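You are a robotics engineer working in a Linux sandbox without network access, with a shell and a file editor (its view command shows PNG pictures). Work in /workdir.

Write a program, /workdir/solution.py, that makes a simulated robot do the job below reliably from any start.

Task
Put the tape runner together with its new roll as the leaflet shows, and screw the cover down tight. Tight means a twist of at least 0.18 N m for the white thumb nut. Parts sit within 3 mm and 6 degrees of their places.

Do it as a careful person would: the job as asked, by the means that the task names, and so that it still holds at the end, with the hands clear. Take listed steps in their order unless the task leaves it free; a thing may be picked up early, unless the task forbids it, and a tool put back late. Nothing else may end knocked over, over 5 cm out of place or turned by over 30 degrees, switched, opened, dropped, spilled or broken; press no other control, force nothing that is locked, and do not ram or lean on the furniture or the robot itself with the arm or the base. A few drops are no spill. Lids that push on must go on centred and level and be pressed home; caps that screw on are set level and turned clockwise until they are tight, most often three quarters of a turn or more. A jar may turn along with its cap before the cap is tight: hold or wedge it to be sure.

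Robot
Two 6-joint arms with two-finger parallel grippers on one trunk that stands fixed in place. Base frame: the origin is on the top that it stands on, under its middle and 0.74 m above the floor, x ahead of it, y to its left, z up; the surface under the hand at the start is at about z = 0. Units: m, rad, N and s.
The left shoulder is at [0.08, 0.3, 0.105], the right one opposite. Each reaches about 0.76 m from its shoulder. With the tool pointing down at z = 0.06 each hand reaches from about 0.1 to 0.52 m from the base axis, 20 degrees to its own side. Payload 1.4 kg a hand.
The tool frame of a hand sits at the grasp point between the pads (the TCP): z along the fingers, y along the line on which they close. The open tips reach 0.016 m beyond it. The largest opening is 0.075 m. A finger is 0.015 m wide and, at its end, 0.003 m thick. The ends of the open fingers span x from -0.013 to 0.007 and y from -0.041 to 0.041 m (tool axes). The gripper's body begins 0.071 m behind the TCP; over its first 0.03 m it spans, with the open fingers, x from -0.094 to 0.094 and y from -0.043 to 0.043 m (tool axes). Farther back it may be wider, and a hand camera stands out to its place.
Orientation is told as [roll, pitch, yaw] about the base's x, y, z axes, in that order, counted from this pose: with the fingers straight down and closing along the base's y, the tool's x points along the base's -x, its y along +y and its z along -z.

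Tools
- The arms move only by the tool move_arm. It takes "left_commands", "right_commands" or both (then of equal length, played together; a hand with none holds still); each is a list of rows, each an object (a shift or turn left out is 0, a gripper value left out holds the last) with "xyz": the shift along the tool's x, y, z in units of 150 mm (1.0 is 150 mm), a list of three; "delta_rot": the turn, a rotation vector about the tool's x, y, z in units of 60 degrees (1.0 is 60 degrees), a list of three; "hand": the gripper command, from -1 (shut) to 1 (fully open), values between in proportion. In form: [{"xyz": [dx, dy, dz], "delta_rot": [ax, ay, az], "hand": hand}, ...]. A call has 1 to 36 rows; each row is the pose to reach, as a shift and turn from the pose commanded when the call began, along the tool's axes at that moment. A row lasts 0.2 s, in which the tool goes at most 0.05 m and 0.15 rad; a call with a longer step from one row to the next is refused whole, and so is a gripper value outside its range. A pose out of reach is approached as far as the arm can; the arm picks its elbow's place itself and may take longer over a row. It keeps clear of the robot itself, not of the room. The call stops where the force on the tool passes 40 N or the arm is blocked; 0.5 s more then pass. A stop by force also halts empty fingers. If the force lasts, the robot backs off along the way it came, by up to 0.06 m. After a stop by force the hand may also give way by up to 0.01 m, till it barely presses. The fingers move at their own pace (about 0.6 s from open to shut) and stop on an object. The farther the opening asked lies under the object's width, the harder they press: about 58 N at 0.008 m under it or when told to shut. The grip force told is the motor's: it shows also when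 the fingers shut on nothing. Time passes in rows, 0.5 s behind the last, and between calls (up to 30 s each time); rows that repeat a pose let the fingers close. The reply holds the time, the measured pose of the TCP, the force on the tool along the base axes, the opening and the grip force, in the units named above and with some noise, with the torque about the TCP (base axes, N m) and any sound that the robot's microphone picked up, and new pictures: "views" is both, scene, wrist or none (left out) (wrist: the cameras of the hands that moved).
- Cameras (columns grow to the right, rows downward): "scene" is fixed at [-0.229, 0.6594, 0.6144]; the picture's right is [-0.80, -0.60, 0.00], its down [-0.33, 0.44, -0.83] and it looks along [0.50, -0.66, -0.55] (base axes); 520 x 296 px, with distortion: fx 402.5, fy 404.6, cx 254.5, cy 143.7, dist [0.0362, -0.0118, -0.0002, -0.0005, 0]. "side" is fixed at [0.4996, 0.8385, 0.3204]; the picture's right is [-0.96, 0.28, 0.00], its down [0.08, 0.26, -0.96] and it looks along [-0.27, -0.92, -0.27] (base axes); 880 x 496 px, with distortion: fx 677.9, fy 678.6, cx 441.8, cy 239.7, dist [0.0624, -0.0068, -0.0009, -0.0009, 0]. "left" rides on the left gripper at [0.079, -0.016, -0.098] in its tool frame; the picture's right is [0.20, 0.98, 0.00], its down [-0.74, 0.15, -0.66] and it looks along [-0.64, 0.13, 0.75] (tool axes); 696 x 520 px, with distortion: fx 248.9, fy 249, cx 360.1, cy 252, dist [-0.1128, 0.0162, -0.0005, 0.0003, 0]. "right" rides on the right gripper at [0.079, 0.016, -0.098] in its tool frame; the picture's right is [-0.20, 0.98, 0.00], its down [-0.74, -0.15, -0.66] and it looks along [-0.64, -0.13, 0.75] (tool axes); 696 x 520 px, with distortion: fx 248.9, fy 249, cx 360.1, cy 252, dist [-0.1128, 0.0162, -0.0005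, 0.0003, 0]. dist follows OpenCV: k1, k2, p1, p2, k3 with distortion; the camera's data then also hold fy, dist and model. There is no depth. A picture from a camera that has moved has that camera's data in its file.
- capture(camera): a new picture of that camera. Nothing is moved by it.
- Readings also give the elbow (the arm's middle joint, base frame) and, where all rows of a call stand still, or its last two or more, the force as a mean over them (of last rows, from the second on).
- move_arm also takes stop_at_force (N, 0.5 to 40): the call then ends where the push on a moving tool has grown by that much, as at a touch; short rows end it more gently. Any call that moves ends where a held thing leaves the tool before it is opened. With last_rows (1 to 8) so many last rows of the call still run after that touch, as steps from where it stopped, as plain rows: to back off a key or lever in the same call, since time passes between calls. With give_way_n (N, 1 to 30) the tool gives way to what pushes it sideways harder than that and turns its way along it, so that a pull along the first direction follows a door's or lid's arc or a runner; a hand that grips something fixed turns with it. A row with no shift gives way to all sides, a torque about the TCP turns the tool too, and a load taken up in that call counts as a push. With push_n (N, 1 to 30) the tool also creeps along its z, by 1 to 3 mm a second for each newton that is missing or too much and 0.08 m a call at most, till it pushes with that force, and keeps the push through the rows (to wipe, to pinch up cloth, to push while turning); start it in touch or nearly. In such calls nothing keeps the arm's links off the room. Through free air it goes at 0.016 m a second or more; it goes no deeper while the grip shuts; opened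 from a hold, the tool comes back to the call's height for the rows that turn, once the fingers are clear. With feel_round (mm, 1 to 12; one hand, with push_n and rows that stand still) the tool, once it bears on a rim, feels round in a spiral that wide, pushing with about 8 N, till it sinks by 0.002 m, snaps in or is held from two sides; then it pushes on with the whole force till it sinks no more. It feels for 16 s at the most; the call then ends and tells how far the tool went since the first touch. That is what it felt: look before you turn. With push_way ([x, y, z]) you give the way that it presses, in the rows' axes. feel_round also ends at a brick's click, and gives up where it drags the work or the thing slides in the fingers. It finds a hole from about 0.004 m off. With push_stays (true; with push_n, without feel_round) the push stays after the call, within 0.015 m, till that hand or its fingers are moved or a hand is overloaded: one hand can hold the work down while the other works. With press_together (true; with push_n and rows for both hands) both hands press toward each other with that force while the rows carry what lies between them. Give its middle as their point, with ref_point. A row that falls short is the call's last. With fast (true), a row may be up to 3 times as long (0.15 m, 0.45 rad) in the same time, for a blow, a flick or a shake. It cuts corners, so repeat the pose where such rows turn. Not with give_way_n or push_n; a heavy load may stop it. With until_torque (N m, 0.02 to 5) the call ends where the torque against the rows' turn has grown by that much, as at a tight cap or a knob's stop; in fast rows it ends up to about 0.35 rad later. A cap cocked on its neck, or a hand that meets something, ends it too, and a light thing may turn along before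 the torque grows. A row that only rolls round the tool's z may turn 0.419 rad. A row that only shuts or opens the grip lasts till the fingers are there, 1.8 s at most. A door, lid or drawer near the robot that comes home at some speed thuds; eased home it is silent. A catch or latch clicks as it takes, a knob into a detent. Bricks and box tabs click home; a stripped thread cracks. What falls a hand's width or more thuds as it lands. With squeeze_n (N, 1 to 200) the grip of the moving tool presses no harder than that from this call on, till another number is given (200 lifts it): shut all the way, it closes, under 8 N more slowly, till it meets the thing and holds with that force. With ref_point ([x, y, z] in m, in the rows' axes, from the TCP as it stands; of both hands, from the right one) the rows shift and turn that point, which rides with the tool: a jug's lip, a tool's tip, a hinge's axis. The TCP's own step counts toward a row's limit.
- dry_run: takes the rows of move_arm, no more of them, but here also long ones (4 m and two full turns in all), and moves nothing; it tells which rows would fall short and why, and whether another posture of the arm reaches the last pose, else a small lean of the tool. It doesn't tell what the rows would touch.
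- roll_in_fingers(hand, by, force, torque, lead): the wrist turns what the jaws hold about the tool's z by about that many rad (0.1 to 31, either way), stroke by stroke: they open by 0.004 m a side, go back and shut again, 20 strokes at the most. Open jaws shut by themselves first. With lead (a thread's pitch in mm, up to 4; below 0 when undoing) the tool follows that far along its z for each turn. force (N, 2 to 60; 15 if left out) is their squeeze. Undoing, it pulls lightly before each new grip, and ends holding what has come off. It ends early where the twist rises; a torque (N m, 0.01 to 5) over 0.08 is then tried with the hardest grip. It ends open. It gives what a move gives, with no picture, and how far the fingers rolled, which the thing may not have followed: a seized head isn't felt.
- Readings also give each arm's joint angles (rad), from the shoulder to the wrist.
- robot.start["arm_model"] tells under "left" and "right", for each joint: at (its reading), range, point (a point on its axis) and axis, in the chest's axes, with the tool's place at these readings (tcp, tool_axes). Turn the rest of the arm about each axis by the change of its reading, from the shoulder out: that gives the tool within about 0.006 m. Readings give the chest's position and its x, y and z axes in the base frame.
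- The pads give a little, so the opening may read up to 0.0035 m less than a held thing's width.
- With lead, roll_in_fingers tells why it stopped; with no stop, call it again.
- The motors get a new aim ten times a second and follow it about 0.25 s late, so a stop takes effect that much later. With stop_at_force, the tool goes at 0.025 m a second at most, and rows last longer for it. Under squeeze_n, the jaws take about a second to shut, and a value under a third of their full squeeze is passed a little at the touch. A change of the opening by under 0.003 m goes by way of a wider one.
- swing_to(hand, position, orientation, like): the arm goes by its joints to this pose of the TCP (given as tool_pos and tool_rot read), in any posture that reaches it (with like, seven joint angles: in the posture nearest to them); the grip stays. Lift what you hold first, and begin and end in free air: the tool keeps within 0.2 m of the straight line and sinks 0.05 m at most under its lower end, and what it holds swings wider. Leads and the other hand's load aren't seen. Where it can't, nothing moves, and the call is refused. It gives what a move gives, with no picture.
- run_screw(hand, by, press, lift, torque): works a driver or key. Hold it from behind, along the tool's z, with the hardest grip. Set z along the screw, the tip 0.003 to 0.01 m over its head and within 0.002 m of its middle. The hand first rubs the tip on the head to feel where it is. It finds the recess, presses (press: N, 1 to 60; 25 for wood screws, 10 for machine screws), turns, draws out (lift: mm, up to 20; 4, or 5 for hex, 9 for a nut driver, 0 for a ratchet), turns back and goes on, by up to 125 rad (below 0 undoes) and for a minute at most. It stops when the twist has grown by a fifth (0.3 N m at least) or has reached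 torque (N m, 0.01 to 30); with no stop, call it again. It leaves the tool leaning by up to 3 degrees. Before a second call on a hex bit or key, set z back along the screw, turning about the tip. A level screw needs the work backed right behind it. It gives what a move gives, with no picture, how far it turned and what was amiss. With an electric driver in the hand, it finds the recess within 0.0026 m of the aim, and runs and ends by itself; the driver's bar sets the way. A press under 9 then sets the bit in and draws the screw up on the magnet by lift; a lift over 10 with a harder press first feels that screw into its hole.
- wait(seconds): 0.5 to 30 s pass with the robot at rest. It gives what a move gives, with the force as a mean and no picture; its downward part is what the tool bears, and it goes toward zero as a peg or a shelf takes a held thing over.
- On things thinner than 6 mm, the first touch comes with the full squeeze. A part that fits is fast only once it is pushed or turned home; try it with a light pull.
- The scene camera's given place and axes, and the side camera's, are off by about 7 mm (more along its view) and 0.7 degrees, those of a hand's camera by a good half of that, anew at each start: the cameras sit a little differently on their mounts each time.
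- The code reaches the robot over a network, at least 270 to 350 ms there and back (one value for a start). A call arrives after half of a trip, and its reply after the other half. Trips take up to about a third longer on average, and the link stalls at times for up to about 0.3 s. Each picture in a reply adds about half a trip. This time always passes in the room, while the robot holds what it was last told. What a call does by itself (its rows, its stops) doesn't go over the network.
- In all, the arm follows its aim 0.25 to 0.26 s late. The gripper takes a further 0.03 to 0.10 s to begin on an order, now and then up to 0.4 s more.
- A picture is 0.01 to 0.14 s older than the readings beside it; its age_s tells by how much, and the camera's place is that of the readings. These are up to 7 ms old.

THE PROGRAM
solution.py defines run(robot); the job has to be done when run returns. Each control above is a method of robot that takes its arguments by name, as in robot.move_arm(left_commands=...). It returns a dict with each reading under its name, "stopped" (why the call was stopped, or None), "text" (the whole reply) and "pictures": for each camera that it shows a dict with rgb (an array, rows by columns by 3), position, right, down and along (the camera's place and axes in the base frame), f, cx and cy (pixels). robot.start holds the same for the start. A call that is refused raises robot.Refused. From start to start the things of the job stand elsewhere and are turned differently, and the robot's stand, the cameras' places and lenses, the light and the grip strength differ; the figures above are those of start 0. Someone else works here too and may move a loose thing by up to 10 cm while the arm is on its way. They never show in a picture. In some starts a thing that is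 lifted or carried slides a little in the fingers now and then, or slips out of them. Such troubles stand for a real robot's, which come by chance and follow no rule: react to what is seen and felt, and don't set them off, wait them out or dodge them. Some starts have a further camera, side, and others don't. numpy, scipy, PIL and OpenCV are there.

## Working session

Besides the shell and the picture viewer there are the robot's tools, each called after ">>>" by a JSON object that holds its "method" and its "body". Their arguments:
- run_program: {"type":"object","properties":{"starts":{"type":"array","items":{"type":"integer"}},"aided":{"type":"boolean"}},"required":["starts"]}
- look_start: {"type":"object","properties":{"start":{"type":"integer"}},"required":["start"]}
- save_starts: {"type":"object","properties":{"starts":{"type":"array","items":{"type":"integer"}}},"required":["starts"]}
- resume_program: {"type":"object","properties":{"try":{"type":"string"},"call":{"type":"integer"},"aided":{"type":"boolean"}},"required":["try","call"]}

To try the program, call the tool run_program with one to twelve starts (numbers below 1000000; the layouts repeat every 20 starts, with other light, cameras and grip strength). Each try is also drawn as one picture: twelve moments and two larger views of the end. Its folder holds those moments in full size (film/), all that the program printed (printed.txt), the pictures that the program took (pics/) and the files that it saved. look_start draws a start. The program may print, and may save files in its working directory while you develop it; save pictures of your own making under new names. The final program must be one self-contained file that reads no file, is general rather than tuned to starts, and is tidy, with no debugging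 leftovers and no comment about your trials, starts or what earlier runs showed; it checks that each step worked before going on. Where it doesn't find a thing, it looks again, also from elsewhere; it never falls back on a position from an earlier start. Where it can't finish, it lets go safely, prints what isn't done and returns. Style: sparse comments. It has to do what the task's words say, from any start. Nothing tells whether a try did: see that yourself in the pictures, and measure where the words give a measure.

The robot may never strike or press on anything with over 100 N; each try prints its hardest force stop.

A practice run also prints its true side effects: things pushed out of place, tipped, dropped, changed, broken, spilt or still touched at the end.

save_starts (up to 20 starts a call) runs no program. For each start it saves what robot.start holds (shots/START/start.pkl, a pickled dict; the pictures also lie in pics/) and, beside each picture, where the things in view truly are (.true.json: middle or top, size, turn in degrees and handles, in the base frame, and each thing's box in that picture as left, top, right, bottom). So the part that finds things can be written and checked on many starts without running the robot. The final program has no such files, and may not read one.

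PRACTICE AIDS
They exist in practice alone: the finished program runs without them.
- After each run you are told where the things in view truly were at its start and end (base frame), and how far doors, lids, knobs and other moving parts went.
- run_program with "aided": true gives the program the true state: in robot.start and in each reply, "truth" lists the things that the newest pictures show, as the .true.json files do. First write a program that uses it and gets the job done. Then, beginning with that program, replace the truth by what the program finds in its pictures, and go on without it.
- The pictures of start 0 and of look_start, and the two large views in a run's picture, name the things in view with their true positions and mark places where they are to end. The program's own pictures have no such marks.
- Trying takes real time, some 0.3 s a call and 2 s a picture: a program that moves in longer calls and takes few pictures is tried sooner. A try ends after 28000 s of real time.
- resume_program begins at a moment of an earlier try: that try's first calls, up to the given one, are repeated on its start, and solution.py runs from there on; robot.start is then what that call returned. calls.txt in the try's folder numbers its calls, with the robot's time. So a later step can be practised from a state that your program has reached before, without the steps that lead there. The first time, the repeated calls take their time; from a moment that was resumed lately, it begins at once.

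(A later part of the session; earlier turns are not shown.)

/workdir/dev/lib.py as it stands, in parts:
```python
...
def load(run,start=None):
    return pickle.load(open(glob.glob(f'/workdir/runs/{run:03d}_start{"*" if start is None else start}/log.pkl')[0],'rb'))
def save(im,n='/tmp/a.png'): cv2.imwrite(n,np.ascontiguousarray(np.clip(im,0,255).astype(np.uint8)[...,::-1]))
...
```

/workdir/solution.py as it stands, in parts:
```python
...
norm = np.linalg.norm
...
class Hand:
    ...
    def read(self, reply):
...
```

View /tmp/a.png

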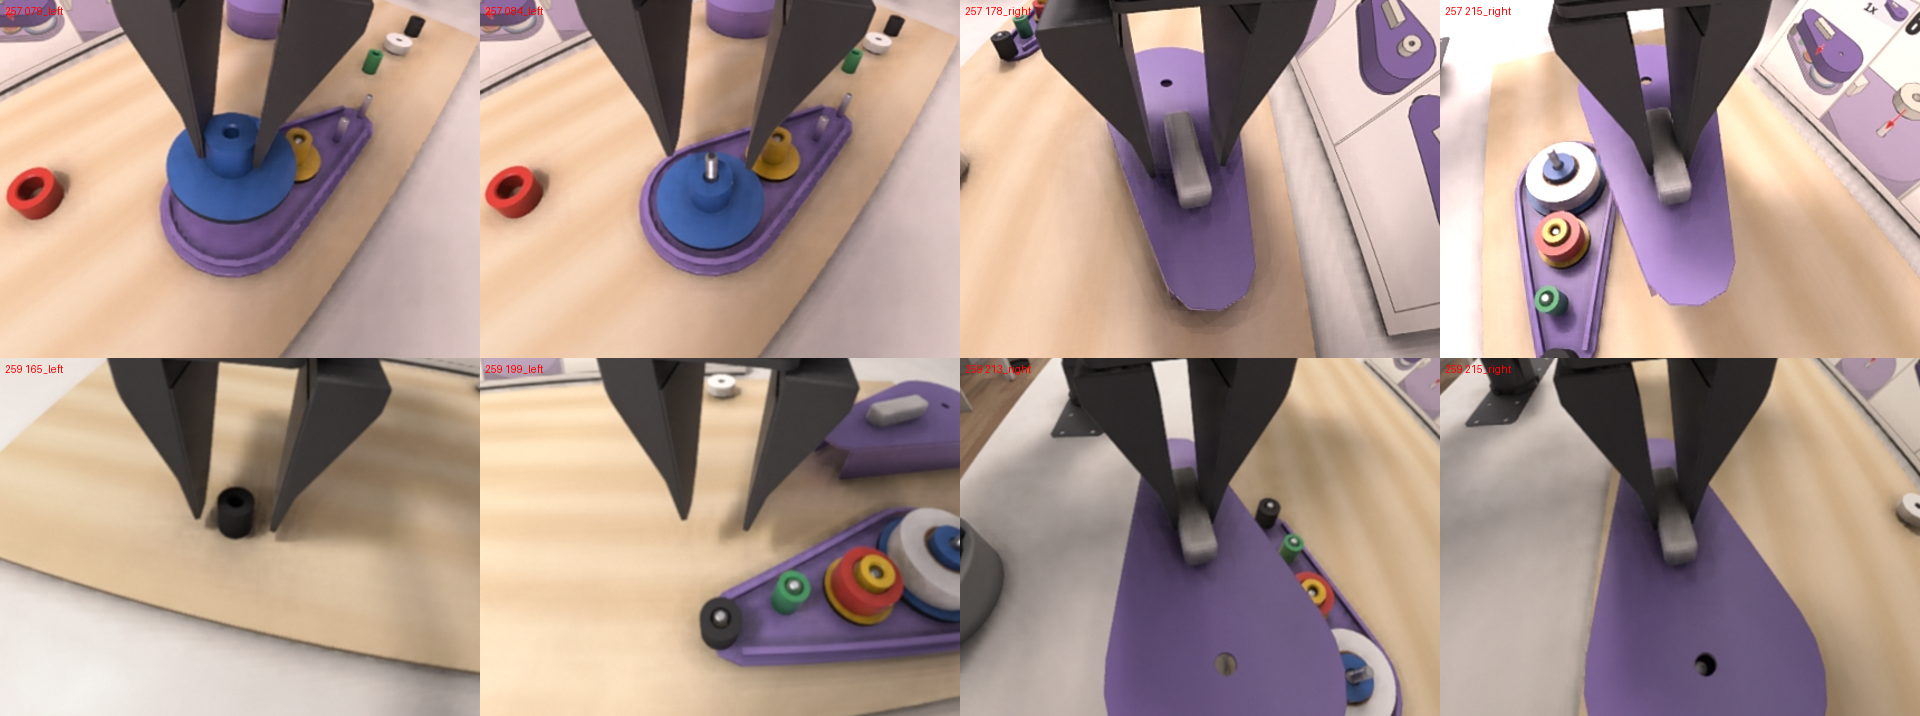

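View /workdir/runs/048_start257/film.png

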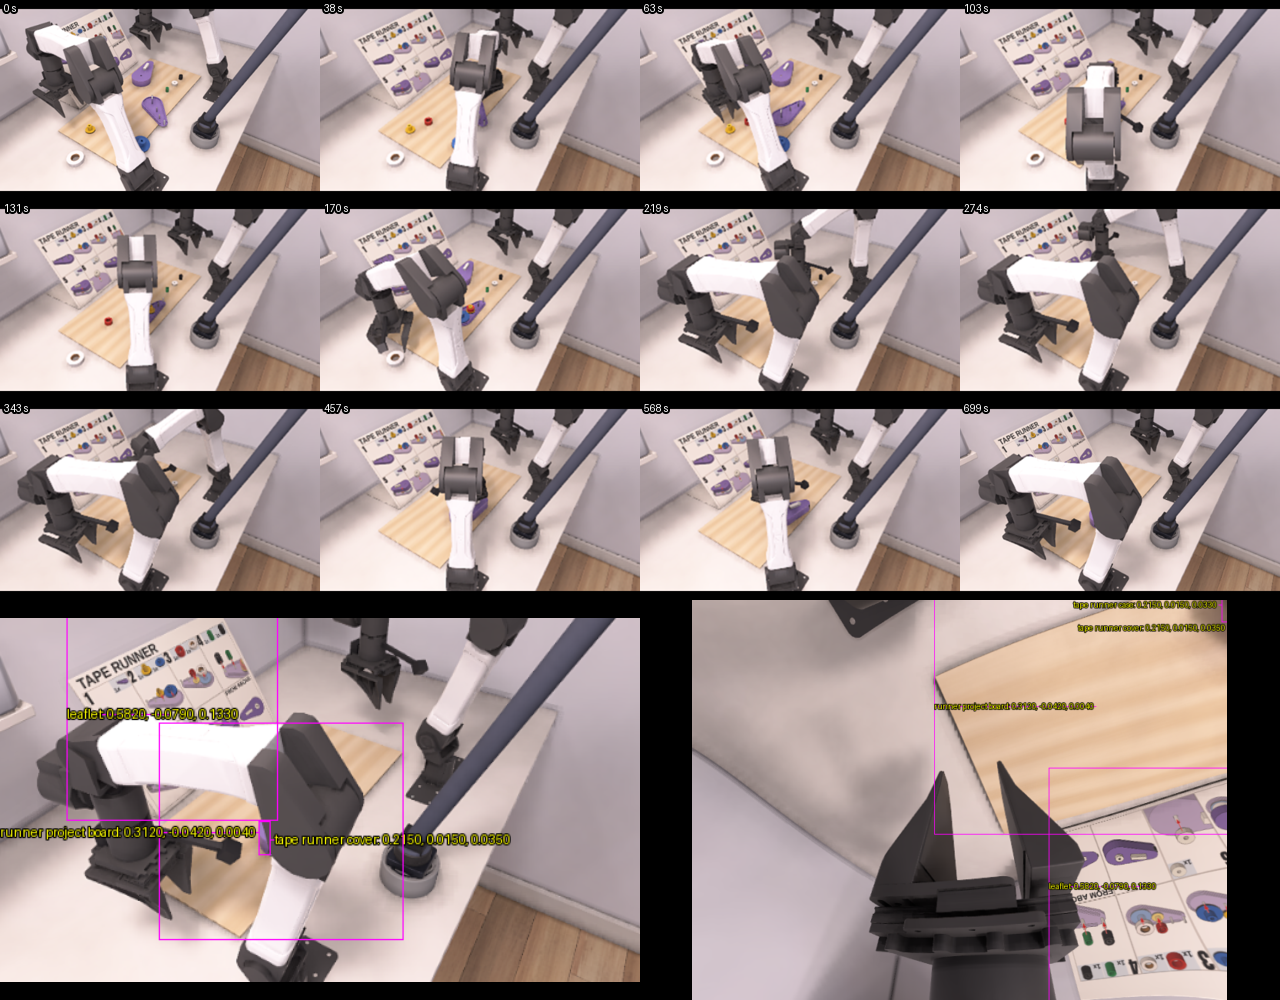

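>>> {"method": "run_program", "body": {"starts": [264,265,266,267,268,269,270,271,272,273,274,275]}}

```text
start 264: the program ran to its end; ended at 661 s after 341 calls; force stops 0; side effects: none; picture: runs/049_start264/film.png
truly, at the start (base frame, m): tape runner case middle [0.266, 0.128, 0.033], turned -76.0 degrees; large drive wheel middle [0.28, 0.339, 0.021], turned -73.0 degrees; small drive wheel middle [0.243, 0.266, 0.021], turned 88.0 degrees; new tape roll middle [0.251, 0.445, 0.013], turned -77.0 degrees; red winding spool middle [0.372, 0.485, 0.008], turned 48.0 degrees; black nose roller middle [0.2, -0.034, 0.009], turned -100.0 degrees; green guide roller middle [0.429, 0.138, 0.018], turned -77.0 degrees; tape runner cover middle [0.446, 0.018, 0.031], turned -91.0 degrees; white thumb nut middle [0.22, 0.0, 0.012], turned -124.0 degrees; runner project board middle [0.372, 0.13, 0.004], turned -91.0 degrees; leaflet middle [0.639, 0.172, 0.133], turned -92.0 degrees
truly, at the end (base frame, m): tape runner case middle [0.264, 0.126, 0.033], turned -79.0 degrees; large drive wheel middle [0.272, 0.083, 0.026], turned -136.0 degrees; small drive wheel middle [0.263, 0.133, 0.026], turned 40.0 degrees; new tape roll middle [0.273, 0.083, 0.026], turned 144.0 degrees; red winding spool middle [0.263, 0.132, 0.026], turned -75.0 degrees; black nose roller middle [0.248, 0.207, 0.023], turned -103.0 degrees; green guide roller middle [0.259, 0.173, 0.023], turned -34.0 degrees; tape runner cover middle [0.264, 0.125, 0.035], turned -79.0 degrees; white thumb nut middle [0.272, 0.084, 0.051], turned 65.0 degrees; runner project board middle [0.371, 0.13, 0.004], turned -91.0 degrees; leaflet middle [0.639, 0.172, 0.133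], turned -92.0 degrees
The thumb nut takes 0.39 N m more than in running down.
The tape runner is put together and its cover is screwed down tight.

start 265: the program ran to its end; ended at 646 s after 340 calls; force stops 0; side effects: none; picture: runs/049_start265/film.png
truly, at the start (base frame, m): tape runner case middle [0.207, 0.072, 0.033], turned -6.0 degrees; large drive wheel middle [0.209, 0.26, 0.021], turned 115.0 degrees; small drive wheel middle [0.423, 0.232, 0.021], turned -145.0 degrees; new tape roll middle [0.281, 0.41, 0.008], turned -27.0 degrees; red winding spool middle [0.395, 0.112, 0.016], turned -145.0 degrees; black nose roller middle [0.174, -0.205, 0.018], turned -169.0 degrees; green guide roller middle [0.362, -0.236, 0.018], turned 76.0 degrees; tape runner cover middle [0.378, -0.075, 0.031], turned -74.0 degrees; white thumb nut middle [0.252, -0.097, 0.015], turned 80.0 degrees; runner project board middle [0.321, 0.019, 0.004], turned -91.0 degrees; leaflet middle [0.585, 0.04, 0.133], turned -90.0 degrees
truly, at the end (base frame, m): tape runner case middle [0.237, 0.009, 0.033], turned -91.0 degrees; large drive wheel middle [0.236, -0.034, 0.026], turned 9.0 degrees; small drive wheel middle [0.238, 0.016, 0.026], turned 154.0 degrees; new tape roll middle [0.237, -0.034, 0.026], turned -132.0 degrees; red winding spool middle [0.238, 0.016, 0.026], turned 167.0 degrees; black nose roller middle [0.239, 0.091, 0.023], turned -94.0 degrees; green guide roller middle [0.244, 0.056, 0.023], turned 121.0 degrees; tape runner cover middle [0.238, 0.009, 0.035], turned -91.0 degrees; white thumb nut middle [0.236, -0.034, 0.051], turned 4.0 degrees; runner project board middle [0.321, 0.019, 0.004], turned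 -91.0 degrees
The thumb nut takes 0.33 N m more than in running down.
The tape runner is put together and its cover is screwed down tight.

start 266: the program ran to its end; ended at 669 s after 334 calls; force stops 0; side effects: none; picture: runs/049_start266/film.png
truly, at the start (base frame, m): tape runner case middle [0.205, 0.052, 0.031], turned 8.0 degrees; large drive wheel middle [0.366, 0.253, 0.021], turned -118.0 degrees; small drive wheel middle [0.501, -0.164, 0.021], turned 169.0 degrees; new tape roll middle [0.244, 0.239, 0.016], turned 46.0 degrees; red winding spool middle [0.426, 0.163, 0.016], turned -70.0 degrees; black nose roller middle [0.348, -0.066, 0.018], turned 1.0 degrees; green guide roller middle [0.385, -0.2, 0.018], turned -50.0 degrees; tape runner cover middle [0.315, -0.347, 0.023], turned -8.0 degrees; white thumb nut middle [0.3, -0.113, 0.015], turned -128.0 degrees; runner project board middle [0.375, 0.0, 0.004], turned -90.0 degrees; leaflet middle [0.635, -0.01, 0.133], turned -90.0 degrees
truly, at the end (base frame, m): tape runner case middle [0.29, 0.003, 0.033], turned 56.0 degrees; large drive wheel middle [0.314, 0.039, 0.026], turned -137.0 degrees; small drive wheel middle [0.286, -0.003, 0.026], turned -151.0 degrees; new tape roll middle [0.315, 0.038, 0.026], turned -47.0 degrees; red winding spool middle [0.286, -0.003, 0.026], turned -103.0 degrees; black nose roller middle [0.245, -0.064, 0.023], turned 12.0 degrees; green guide roller middle [0.26, -0.033, 0.023], turned -9.0 degrees; tape runner cover middle [0.29, 0.003, 0.035], turned 57.0 degrees; white thumb nut middle [0.314, 0.039, 0.051], turned -152.0 degrees; runner project board middle [0.375, 0.0, 0.004], turned -90.0 degrees
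The thumb nut takes 0.36 N m more than in running down.
The tape runner is put together and its cover is screwed down tight.

start 267: the program ran to its end; ended at 767 s after 372 calls; force stops 0; side effects: none; picture: runs/049_start267/film.png
truly, at the start (base frame, m): tape runner case middle [0.282, 0.084, 0.033], turned 12.0 degrees; large drive wheel middle [0.402, 0.34, 0.017], turned -138.0 degrees; small drive wheel middle [0.22, 0.261, 0.017], turned -107.0 degrees; new tape roll middle [0.336, 0.232, 0.016], turned 131.0 degrees; red winding spool middle [0.251, 0.326, 0.012], turned -39.0 degrees; black nose roller middle [0.153, -0.316, 0.01], turned 166.0 degrees; green guide roller middle [0.366, -0.106, 0.018], turned -23.0 degrees; tape runner cover middle [0.466, -0.066, 0.031], turned 83.0 degrees; white thumb nut middle [0.251, -0.235, 0.015], turned -71.0 degrees; runner project board middle [0.37, 0.014, 0.004], turned -91.0 degrees; leaflet middle [0.635, -0.01, 0.133], turned -90.0 degrees
truly, at the end (base frame, m): tape runner case middle [0.272, 0.022, 0.033], turned 70.0 degrees; large drive wheel middle [0.288, 0.063, 0.026], turned 70.0 degrees; small drive wheel middle [0.27, 0.016, 0.026], turned 145.0 degrees; new tape roll middle [0.288, 0.064, 0.026], turned 84.0 degrees; red winding spool middle [0.27, 0.016, 0.026], turned 152.0 degrees; black nose roller middle [0.245, -0.054, 0.023], turned -167.0 degrees; green guide roller middle [0.252, -0.02, 0.023], turned -11.0 degrees; tape runner cover middle [0.272, 0.022, 0.035], turned 70.0 degrees; white thumb nut middle [0.287, 0.063, 0.051], turned -50.0 degrees; runner project board middle [0.369, 0.014, 0.004], turned -91.0 degrees
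The thumb nut takes 0.33 N m more than in running down.
The tape runner is put together and its cover is screwed down tight.

start 268: the program ran to its end; ended at 678 s after 345 calls; force stops 0; side effects: none; picture: runs/049_start268/film.png
truly, at the start (base frame, m): tape runner case middle [0.212, -0.008, 0.032], turned 18.0 degrees; large drive wheel middle [0.399, 0.293, 0.02], turned 60.0 degrees; small drive wheel middle [0.412, -0.041, 0.021], turned 178.0 degrees; new tape roll middle [0.357, 0.161, 0.016], turned -16.0 degrees; red winding spool middle [0.229, 0.178, 0.016], turned -121.0 degrees; black nose roller middle [0.47, 0.054, 0.018], turned 67.0 degrees; green guide roller middle [0.429, -0.116, 0.018], turned -132.0 degrees; tape runner cover middle [0.359, -0.35, 0.028], turned -142.0 degrees; white thumb nut middle [0.182, -0.142, 0.007], turned 5.0 degrees; runner project board middle [0.37, -0.01, 0.004], turned -90.0 degrees; leaflet middle [0.636, -0.018, 0.133], turned -91.0 degrees
truly, at the end (base frame, m): tape runner case middle [0.273, -0.025, 0.033], turned -82.0 degrees; large drive wheel middle [0.28, -0.068, 0.026], turned -36.0 degrees; small drive wheel middle [0.273, -0.018, 0.026], turned -160.0 degrees; new tape roll middle [0.28, -0.068, 0.026], turned -53.0 degrees; red winding spool middle [0.273, -0.018, 0.026], turned 171.0 degrees; black nose roller middle [0.262, 0.056, 0.023], turned 31.0 degrees; green guide roller middle [0.272, 0.022, 0.023], turned -109.0 degrees; tape runner cover middle [0.273, -0.024, 0.035], turned -82.0 degrees; white thumb nut middle [0.279, -0.068, 0.051], turned 10.0 degrees; runner project board middle [0.37, -0.01, 0.004], turned -90.0 degrees
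The thumb nut takes 0.34 N m more than in running down.
The tape runner is put together and its cover is screwed down tight.

start 269: the program ran to its end; ended at 710 s after 348 calls; force stops 0; side effects: none; picture: runs/049_start269/film.png
truly, at the start (base frame, m): tape runner case middle [0.225, 0.055, 0.033], turned 15.0 degrees; large drive wheel middle [0.434, 0.206, 0.021], turned 4.0 degrees; small drive wheel middle [0.357, 0.191, 0.021], turned 5.0 degrees; new tape roll middle [0.242, 0.289, 0.016], turned 24.0 degrees; red winding spool middle [0.33, 0.245, 0.016], turned -132.0 degrees; black nose roller middle [0.271, 0.172, 0.018], turned 39.0 degrees; green guide roller middle [0.427, -0.113, 0.018], turned -13.0 degrees; tape runner cover middle [0.439, 0.014, 0.031], turned 75.0 degrees; white thumb nut middle [0.223, -0.218, 0.012], turned 7.0 degrees; runner project board middle [0.363, 0.088, 0.004], turned -88.0 degrees; leaflet middle [0.632, 0.108, 0.133], turned -90.0 degrees
truly, at the end (base frame, m): tape runner case middle [0.284, 0.01, 0.033], turned 52.0 degrees; large drive wheel middle [0.31, 0.044, 0.026], turned -34.0 degrees; small drive wheel middle [0.28, 0.004, 0.026], turned -47.0 degrees; new tape roll middle [0.311, 0.044, 0.026], turned -74.0 degrees; red winding spool middle [0.28, 0.005, 0.026], turned 176.0 degrees; black nose roller middle [0.234, -0.055, 0.023], turned 62.0 degrees; green guide roller middle [0.251, -0.023, 0.023], turned 10.0 degrees; tape runner cover middle [0.284, 0.01, 0.035], turned 52.0 degrees; white thumb nut middle [0.31, 0.044, 0.051], turned -93.0 degrees; runner project board middle [0.363, 0.088, 0.004], turned -88.0 degrees
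The thumb nut takes 0.38 N m more than in running down.
The tape runner is put together and its cover is screwed down tight.

start 270: the program ran to its end; ended at 696 s after 360 calls; force stops 0; side effects: none; picture: runs/049_start270/film.png
truly, at the start (base frame, m): tape runner case middle [0.236, 0.106, 0.033], turned -110.0 degrees; large drive wheel middle [0.36, 0.194, 0.021], turned -94.0 degrees; small drive wheel middle [0.247, 0.305, 0.021], turned 7.0 degrees; new tape roll middle [0.421, 0.317, 0.016], turned 166.0 degrees; red winding spool middle [0.462, 0.19, 0.016], turned -79.0 degrees; black nose roller middle [0.3, -0.208, 0.018], turned -72.0 degrees; green guide roller middle [0.474, -0.256, 0.01], turned 103.0 degrees; tape runner cover middle [0.419, -0.082, 0.031], turned 171.0 degrees; white thumb nut middle [0.269, -0.067, 0.015], turned -105.0 degrees; runner project board middle [0.37, 0.09, 0.004], turned -90.0 degrees; leaflet middle [0.641, 0.048, 0.133], turned -89.0 degrees
truly, at the end (base frame, m): tape runner case middle [0.308, 0.063, 0.033], turned 131.0 degrees; large drive wheel middle [0.279, 0.096, 0.026], turned -128.0 degrees; small drive wheel middle [0.312, 0.058, 0.026], turned -73.0 degrees; new tape roll middle [0.28, 0.096, 0.026], turned 117.0 degrees; red winding spool middle [0.312, 0.058, 0.026], turned -173.0 degrees; black nose roller middle [0.361, 0.002, 0.023], turned -45.0 degrees; green guide roller middle [0.334, 0.025, 0.023], turned 155.0 degrees; tape runner cover middle [0.307, 0.063, 0.035], turned 131.0 degrees; white thumb nut middle [0.279, 0.096, 0.051], turned -130.0 degrees; runner project board middle [0.369, 0.09, 0.004], turned -90.0 degrees
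The thumb nut takes 0.37 N m more than in running down.
The tape runner is put together and its cover is screwed down tight.

start 271: the program ran to its end; ended at 745 s after 388 calls; force stops 0; side effects: none; picture: runs/049_start271/film.png
truly, at the start (base frame, m): tape runner case middle [0.237, 0.167, 0.033], turned 12.0 degrees; large drive wheel middle [0.427, 0.337, 0.021], turned -82.0 degrees; small drive wheel middle [0.216, 0.413, 0.018], turned 164.0 degrees; new tape roll middle [0.43, 0.22, 0.016], turned 118.0 degrees; red winding spool middle [0.364, 0.51, 0.008], turned -15.0 degrees; black nose roller middle [0.208, -0.021, 0.009], turned -92.0 degrees; green guide roller middle [0.359, 0.264, 0.018], turned 98.0 degrees; tape runner cover middle [0.445, 0.029, 0.031], turned -90.0 degrees; white thumb nut middle [0.227, -0.082, 0.015], turned -157.0 degrees; runner project board middle [0.37, 0.14, 0.004], turned -90.0 degrees; leaflet middle [0.631, 0.165, 0.133], turned -91.0 degrees
truly, at the end (base frame, m): tape runner case middle [0.286, 0.0, 0.033], turned -62.0 degrees; large drive wheel middle [0.306, -0.039, 0.026], turned -144.0 degrees; small drive wheel middle [0.282, 0.007, 0.026], turned 104.0 degrees; new tape roll middle [0.307, -0.039, 0.026], turned 86.0 degrees; red winding spool middle [0.282, 0.006, 0.026], turned -136.0 degrees; black nose roller middle [0.247, 0.072, 0.023], turned 120.0 degrees; green guide roller middle [0.268, 0.043, 0.023], turned 52.0 degrees; tape runner cover middle [0.286, 0.0, 0.035], turned -62.0 degrees; white thumb nut middle [0.306, -0.038, 0.051], turned 168.0 degrees; runner project board middle [0.37, 0.14, 0.004], turned -90.0 degrees; leaflet middle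 [0.631, 0.165, 0.133], turned -91.0 degrees
The thumb nut takes 0.35 N m more than in running down.
The tape runner is put together and its cover is screwed down tight.

start 272: the program ran to its end; ended at 694 s after 343 calls; force stops 0; side effects: none; picture: runs/049_start272/film.png
truly, at the start (base frame, m): tape runner case middle [0.23, -0.002, 0.033], turned -61.0 degrees; large drive wheel middle [0.435, 0.04, 0.021], turned -123.0 degrees; small drive wheel middle [0.339, 0.347, 0.013], turned -35.0 degrees; new tape roll middle [0.379, -0.072, 0.016], turned 98.0 degrees; red winding spool middle [0.342, 0.13, 0.016], turned 110.0 degrees; black nose roller middle [0.265, -0.359, 0.01], turned -47.0 degrees; green guide roller middle [0.231, -0.302, 0.018], turned 134.0 degrees; tape runner cover middle [0.434, -0.267, 0.031], turned 66.0 degrees; white thumb nut middle [0.479, -0.124, 0.015], turned -52.0 degrees; runner project board middle [0.37, -0.01, 0.004], turned -90.0 degrees; leaflet middle [0.628, -0.007, 0.133], turned -90.0 degrees
truly, at the end (base frame, m): tape runner case middle [0.262, 0.021, 0.033], turned 78.0 degrees; large drive wheel middle [0.271, 0.064, 0.026], turned -135.0 degrees; small drive wheel middle [0.26, 0.014, 0.026], turned -108.0 degrees; new tape roll middle [0.272, 0.064, 0.026], turned 117.0 degrees; red winding spool middle [0.26, 0.015, 0.026], turned 53.0 degrees; black nose roller middle [0.245, -0.059, 0.023], turned 49.0 degrees; green guide roller middle [0.247, -0.024, 0.023], turned -154.0 degrees; tape runner cover middle [0.262, 0.02, 0.035], turned 78.0 degrees; white thumb nut middle [0.271, 0.063, 0.051], turned -56.0 degrees; runner project board middle [0.369, -0.01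, 0.004], turned -90.0 degrees
The thumb nut takes 0.38 N m more than in running down.
The tape runner is put together and its cover is screwed down tight.

start 273: the program ran to its end; ended at 814 s after 396 calls; force stops 0; side effects: none; picture: runs/049_start273/film.png
truly, at the start (base frame, m): tape runner case middle [0.188, -0.047, 0.033], turned 159.0 degrees; large drive wheel middle [0.309, 0.181, 0.021], turned -99.0 degrees; small drive wheel middle [0.214, 0.194, 0.021], turned 92.0 degrees; new tape roll middle [0.163, 0.102, 0.013], turned -149.0 degrees; red winding spool middle [0.459, 0.201, 0.016], turned -157.0 degrees; black nose roller middle [0.32, -0.15, 0.018], turned 100.0 degrees; green guide roller middle [0.162, -0.143, 0.01], turned -142.0 degrees; tape runner cover middle [0.367, -0.277, 0.031], turned 106.0 degrees; white thumb nut middle [0.27, -0.156, 0.015], turned -115.0 degrees; runner project board middle [0.32, -0.06, 0.004], turned -90.0 degrees; leaflet middle [0.587, -0.068, 0.133], turned -88.0 degrees
truly, at the end (base frame, m): tape runner case middle [0.248, 0.027, 0.033], turned 39.0 degrees; large drive wheel middle [0.282, 0.053, 0.026], turned -150.0 degrees; small drive wheel middle [0.243, 0.022, 0.026], turned 27.0 degrees; new tape roll middle [0.283, 0.054, 0.026], turned 100.0 degrees; red winding spool middle [0.244, 0.022, 0.026], turned 141.0 degrees; black nose roller middle [0.185, -0.025, 0.023], turned 81.0 degrees; green guide roller middle [0.209, 0.001, 0.023], turned -118.0 degrees; tape runner cover middle [0.249, 0.026, 0.035], turned 39.0 degrees; white thumb nut middle [0.282, 0.054, 0.051], turned -158.0 degrees; runner project board middle [0.32, -0.06, 0.004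], turned -90.0 degrees; leaflet middle [0.591, -0.069, 0.133], turned -89.0 degrees
Setback: the right hand was stopped: stopped in row 13 (right hand): the held thing left the tool; the commanded pose is now the measured one.
The case has slipped out.
Setback: the cover is no longer where it was.
Setback: the spool has slipped out.
The spool has slipped out.
The thumb nut takes 0.39 N m more than in running down.
The tape runner is put together and its cover is screwed down tight.

start 274: the program ran to its end; ended at 730 s after 369 calls; force stops 0; side effects: none; picture: runs/049_start274/film.png
truly, at the start (base frame, m): tape runner case middle [0.238, -0.012, 0.033], turned 63.0 degrees; large drive wheel middle [0.438, 0.15, 0.021], turned -84.0 degrees; small drive wheel middle [0.289, 0.231, 0.021], turned -174.0 degrees; new tape roll middle [0.537, 0.332, 0.008], turned 28.0 degrees; red winding spool middle [0.494, 0.218, 0.016], turned -115.0 degrees; black nose roller middle [0.425, 0.065, 0.018], turned -70.0 degrees; green guide roller middle [0.531, -0.124, 0.007], turned -82.0 degrees; tape runner cover middle [0.445, -0.121, 0.031], turned -90.0 degrees; white thumb nut middle [0.262, -0.205, 0.015], turned -16.0 degrees; runner project board middle [0.37, -0.01, 0.004], turned -90.0 degrees; leaflet middle [0.643, 0.001, 0.133], turned -90.0 degrees
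truly, at the end (base frame, m): tape runner case middle [0.289, 0.002, 0.033], turned -64.0 degrees; large drive wheel middle [0.308, -0.038, 0.026], turned -119.0 degrees; small drive wheel middle [0.286, 0.008, 0.026], turned 151.0 degrees; new tape roll middle [0.308, -0.038, 0.026], turned 8.0 degrees; red winding spool middle [0.286, 0.008, 0.026], turned -89.0 degrees; black nose roller middle [0.254, 0.075, 0.023], turned -90.0 degrees; green guide roller middle [0.274, 0.046, 0.023], turned -97.0 degrees; tape runner cover middle [0.289, 0.002, 0.035], turned -65.0 degrees; white thumb nut middle [0.308, -0.038, 0.051], turned -4.0 degrees; runner project board middle [0.37, -0.01, 0.004], turned -90.0 degrees
The thumb nut takes 0.35 N m more than in running down.
The tape runner is put together and its cover is screwed down tight.

start 275: the program ran to its end; ended at 731 s after 367 calls; force stops 0; side effects: none; picture: runs/049_start275/film.png
truly, at the start (base frame, m): tape runner case middle [0.161, -0.012, 0.031], turned -93.0 degrees; large drive wheel middle [0.486, 0.354, 0.013], turned -49.0 degrees; small drive wheel middle [0.421, 0.117, 0.021], turned -165.0 degrees; new tape roll middle [0.345, 0.055, 0.016], turned -79.0 degrees; red winding spool middle [0.291, 0.155, 0.016], turned 86.0 degrees; black nose roller middle [0.164, -0.138, 0.009], turned -94.0 degrees; green guide roller middle [0.257, -0.003, 0.018], turned -110.0 degrees; tape runner cover middle [0.28, -0.241, 0.031], turned 80.0 degrees; white thumb nut middle [0.174, -0.249, 0.012], turned -125.0 degrees; runner project board middle [0.322, 0.024, 0.004], turned -89.0 degrees; leaflet middle [0.59, 0.039, 0.133], turned -89.0 degrees
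truly, at the end (base frame, m): tape runner case middle [0.298, -0.082, 0.033], turned 19.0 degrees; large drive wheel middle [0.34, -0.068, 0.026], turned -120.0 degrees; small drive wheel middle [0.292, -0.084, 0.026], turned 154.0 degrees; new tape roll middle [0.341, -0.068, 0.026], turned -105.0 degrees; red winding spool middle [0.292, -0.083, 0.026], turned 75.0 degrees; black nose roller middle [0.221, -0.108, 0.023], turned -112.0 degrees; green guide roller middle [0.253, -0.092, 0.023], turned -121.0 degrees; tape runner cover middle [0.299, -0.082, 0.035], turned 18.0 degrees; white thumb nut middle [0.34, -0.068, 0.051], turned -118.0 degrees; runner project board middle [0.322, 0.024, 0.004], turned -89.0 degrees
The thumb nut takes 0.39 N m more than in running down.
The tape runner is put together and its cover is screwed down tight.
```

```bash
cd /workdir && cat > dev/ends2.py <<'EOF'
import numpy as np
P=[(0,0),(50.5,0),(0,0),(50.5,0),(125.1,0),(90.1,-5.05),(43.45,0),(0,0)]
def ends(E):
    "case xy,yaw | large small roll spool nose guide cover(xy,yaw) nut (mm)"
    for k,e in E.items():
        a=np.radians(e[0][2]+180);R=np.array([[np.cos(a),-np.sin(a)],[np.sin(a),np.cos(a)]])
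        print(k,[None if q is None else round(float(np.linalg.norm(R@(np.array(p)-(43.45,0))+e[0][:2]-np.array(q[:2]))),1) for p,q in zip(P,e[1:])],e[7][2]-e[0][2])
EOF
python - <<'EOF'
exec(open('dev/ends2.py').read())
ends({264:((264,126,-79),(272,83),(263,133),(273,83),(263,132),(248,207),(259,173),(264,125,-79),(272,84)),
265:((237,9,-91),(236,-34),(238,16),(237,-34),(238,16),(239,91),(244,56),(238,9,-91),(236,-34)),
266:((290,3,56),(314,39),(286,-3),(315,38),(286,-3),(245,-64),(260,-33),(290,3,57),(314,39)),
267:((272,22,70),(288,63),(270,16),(288,64),(270,16),(245,-54),(252,-20),(272,22,70),(287,63)),
268:((273,-25,-82),(280,-68),(273,-18),(280,-68),(273,-18),(262,56),(272,22),(273,-24,-82),(279,-68)),
269:((284,10,52),(310,44),(280,4),(311,44),(280,5),(234,-55),(251,-23),(284,10,52),(310,44)),
270:((308,63,131),(279,96),(312,58),(280,96),(312,58),(361,2),(334,25),(307,63,131),(279,96)),
271:((286,0,-62),(306,-39),(282,7),(307,-39),(282,6),(247,72),(268,43),(286,0,-62),(306,-38)),
272:((262,21,78),(271,64),(260,14),(272,64),(260,15),(245,-59),(247,-24),(262,20,78),(271,63)),
273:((248,27,39),(282,53),(243,22),(283,54),(244,22),(185,-25),(209,1),(249,26,39),(282,54)),
274:((289,2,-64),(308,-38),(286,8),(308,-38),(286,8),(254,75),(274,46),(289,2,-65),(308,-38)),
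275:((298,-82,19),(340,-68),(292,-84),(341,-68),(292,-83),(221,-108),(253,-92),(299,-82,18),(340,-68))})
EOF
cmp solution.py /tmp/solution_048.py && echo same
```

```text
264 [0.5, 0.4, 0.8, 1.0, 0.9, 1.1, 1.0, 0.7] 0
265 [0.5, 0.9, 0.9, 0.9, 0.7, 1.2, 1.0, 0.5] 0
266 [0.3, 0.2, 1.2, 0.2, 1.0, 0.3, 0.0, 0.3] 1
267 [1.2, 0.7, 1.6, 0.7, 1.2, 0.7, 0.0, 0.2] 0
268 [1.0, 1.0, 1.0, 1.0, 0.4, 0.5, 1.0, 0.1] 0
269 [0.8, 0.6, 0.3, 0.7, 0.7, 0.7, 0.0, 0.8] 0
270 [0.5, 0.7, 0.5, 0.7, 0.8, 0.9, 1.0, 0.5] 0
271 [0.8, 1.0, 0.9, 0.7, 0.7, 0.8, 0.0, 0.5] 0
272 [0.5, 0.5, 1.1, 1.0, 0.1, 0.6, 1.0, 0.5] 0
273 [1.4, 0.7, 1.3, 1.6, 0.8, 0.7, 1.4, 0.4] 0
274 [0.9, 0.3, 0.9, 0.3, 0.9, 0.9, 0.0, 0.9] -1
275 [0.9, 0.7, 1.9, 1.5, 0.6, 0.9, 1.0, 0.9] -1
same
```

View /workdir/runs/049_start273/film.png

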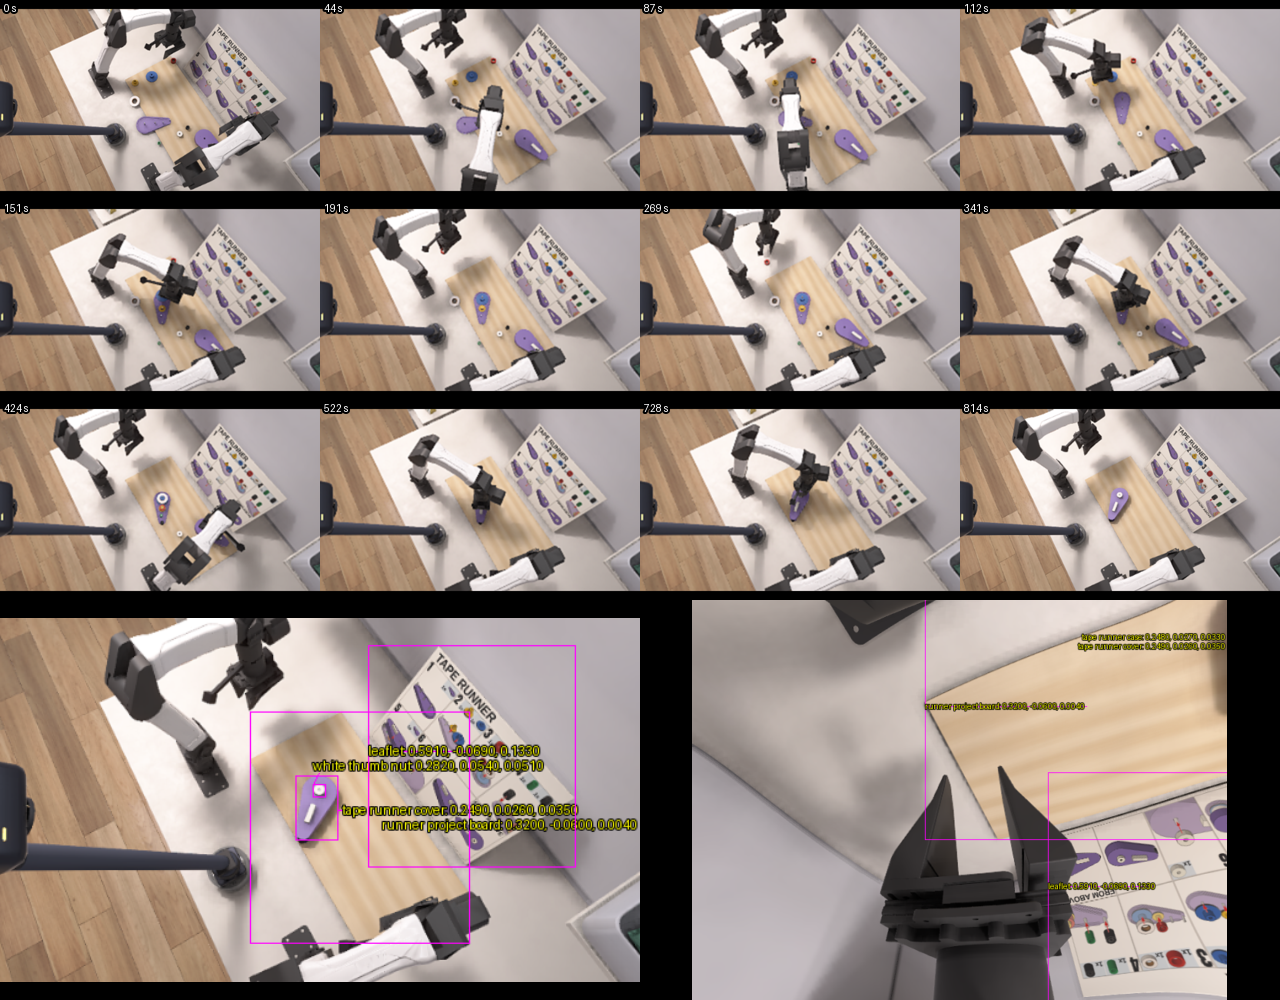

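```bash
cd /workdir; export OMP_NUM_THREADS=1; python - <<'EOF'
import json,glob,numpy as np
L=json.load(open('dev/layouts.json'))
print(L['13'].keys()); print(L['13']['board'])
for s in range(1000,1020):
    lf=b=None
    for f in glob.glob(f'shots/{s}/**/*.true.json',recursive=True):
        d=json.load(open(f)); d=d if isinstance(d,list) else d.get('things',d)
        for t in d:
            if 'leaflet' in t['name']: lf=t
            if 'board' in t['name']: b=t
    if s==1000: print(lf,b)
    k=[x for x in lf if x in('middle','centre')][0] if lf else None
    if lf: print(s%20,((np.array(lf[k])-b[k])*1000).round(),lf['size'],[v for kk,v in lf.items() if 'turn' in kk or 'yaw' in kk],[v for kk,v in b.items() if 'turn' in kk or 'yaw' in kk])
EOF
grep -A12 "pick left spool" runs/035_start53/trace.txt | cut -c1-150 | head -30; grep -B3 "pick left spool" runs/035_start53/trace.txt | cut -c1-150 | head
```

```text
dict_keys(['case', 'large wheel', 'small wheel', 'tape roll', 'spool', 'nose roller', 'guide roller', 'cover', 'thumb nut', 'board'])
{'name': 'runner project board', 'centre': [0.32, -0.06, 0.004], 'size': [0.6, 0.29, 0.008], 'yaw': -90.0, 'tilt': 0, 'foot_top_z': [0.0, 0.008], 'box': [-22, -33, 423, 241]}
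{'name': 'leaflet', 'centre': [0.586, 0.045, 0.133], 'size': [0.42, 0.193, 0.265], 'yaw': -90.0, 'tilt': 0, 'foot_top_z': [0.0, 0.265], 'box': [-20, 160, 317, 535]} {'name': 'runner project board', 'centre': [0.32, 0.04, 0.004], 'size': [0.6, 0.29, 0.008], 'yaw': -90.0, 'tilt': 0, 'foot_top_z': [0.0, 0.008], 'box': [-22, -33, 492, 226]}
0 [266.   5. 129.] [0.42, 0.193, 0.265] [-90.0] [-90.0]
1 [263.  20. 129.] [0.42, 0.193, 0.265] [-91.0] [-90.0]
2 [276.  -9. 129.] [0.42, 0.193, 0.265] [-89.0] [-91.0]
3 [270. -28. 129.] [0.42, 0.193, 0.265] [-93.0] [-90.0]
4 [267.  42. 129.] [0.42, 0.193, 0.265] [-92.0] [-91.0]
5 [264.  21. 129.] [0.42, 0.193, 0.265] [-90.0] [-91.0]
6 [260. -10. 129.] [0.42, 0.193, 0.265] [-90.0] [-90.0]
7 [265. -24. 129.] [0.42, 0.193, 0.265] [-90.0] [-91.0]
8 [266.  -8. 129.] [0.42, 0.193, 0.265] [-91.0] [-90.0]
9 [269.  20. 129.] [0.42, 0.193, 0.265] [-90.0] [-88.0]
10 [271. -42. 129.] [0.42, 0.193, 0.265] [-89.0] [-90.0]
11 [261.  25. 129.] [0.42, 0.193, 0.265] [-91.0] [-90.0]
12 [258.   3. 129.] [0.42, 0.193, 0.265] [-90.0] [-90.0]
13 [267.  -8. 129.] [0.42, 0.193, 0.265] [-88.0] [-90.0]
14 [273.  11. 129.] [0.42, 0.193, 0.265] [-90.0] [-90.0]
15 [268.  15. 129.] [0.42, 0.193, 0.265] [-89.0] [-89.0]
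16 [264.  62. 129.] [0.42, 0.193, 0.265] [-91.0] [-90.0]
17 [270. -37. 129.] [0.42, 0.193, 0.265] [-89.0] [-91.0]
18 [265.   0. 129.] [0.42, 0.193, 0.265] [-90.0] [-90.0]
19 [263.  83. 129.] [0.42, 0.193, 0.265] [-90.0] [-90.0]
#93 pick left spool [-1.  2. 20.]
   94 mv l n3 at [453. 203.  47.] short [ 0.1  1.  -1.4] [-0.1 -0.   0.2] F[0.6 0.9 1.9] T-0.04 w46.4   
   95 see spool True q0.97 sc0.62 sh1.00 su9 d[-0.5 -0.4 -0.3] [-0.1 -0.   0.1] tilt0.1r 
   96 mv l n2 at [452. 203.  31.] short [ 0.7  0.3 -3. ] [ 0.  -0.1  0.1] F[-4.6  1.3  3.4] T-0.07 w46.2   
   97 see spool True q0.99 sc0.66 sh1.00 su6 d[-0.4 -0.1 -0.3] [-0.1 -0.   0.1] tilt0.1r 
   98 mv l n1 at [451. 203.  30.] short [ 1.1  0.1 -1.7] [ 0.  -0.3 -0.1] F[-0.9  0.   3.9] T-0.06 w46.2   
   99 mv l n1 at [451. 204.  29.] short [ 1.  -0.2 -1.3] [ 0.1 -0.4 -0. ] F[-3.8  1.7  3.5] T-0.06 w46.2   
   100 grip (0,) -> 28.9 F[-0.3 -0.3  2. ] 
#100 hold left spool
#100 step
#100 fit_part left
#100 present left [275.  -4.  18.]
   101 mv l n21 at [275.  -4.  64.] short [-0.1  1.   1.3] [-0.   0.3  0.3] F[ 0.5 -2.3  0.6] T-0.02 w28.9   misfit [ 0.8  0.7 27.7] [0.3 0.2 0. ]
   plan spool cost1.4 left pitch 0->0 yaw -66->-36 to [276.  -4.  18.] 1.1s
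   92 mv l n16 at [454. 205.  70.] short [-0.5 -1.2 -2.3] [-0.1  0.2 -0.3] F[-1.6  0.5  0.4] T-0.01 w46.5   
   93 see spool True q0.99 sc0.70 sh1.00 su2 d[-0.3 -0.4 -0.3] [-0.1 -0.   0. ] tilt0.1r 
#93 pick left spool [-1.  2. 20.]
```

```bash
cd /workdir && python - <<'EOF'
import glob,json,numpy as np
from PIL import Image, ImageDraw
fs=[]
for f in sorted(glob.glob('runs/048_start253/pics/*_left.json')):
    d=json.load(open(f));p=np.array(d['position'])
    if p[0]>0.3 and p[1]>0.12: print(f[-13:],p.round(3));fs.append(f.replace('.json','.png'))
W,H=480,358
fs=fs[1:9]
im=Image.new("RGB",(W*4,H*2))
for i,f in enumerate(fs):
    t=Image.open(f).convert("RGB").rotate(180).resize((W,H))
    ImageDraw.Draw(t).text((5,5),f[-12:],fill="red");im.paste(t,((i%4)*W,(i//4)*H))
im.save("/tmp/a.png")
EOF
```

```text
000_left.json [0.31  0.204 0.23 ]
083_left.json [0.403 0.26  0.164]
085_left.json [0.403 0.26  0.141]
087_left.json [0.403 0.26  0.125]
```

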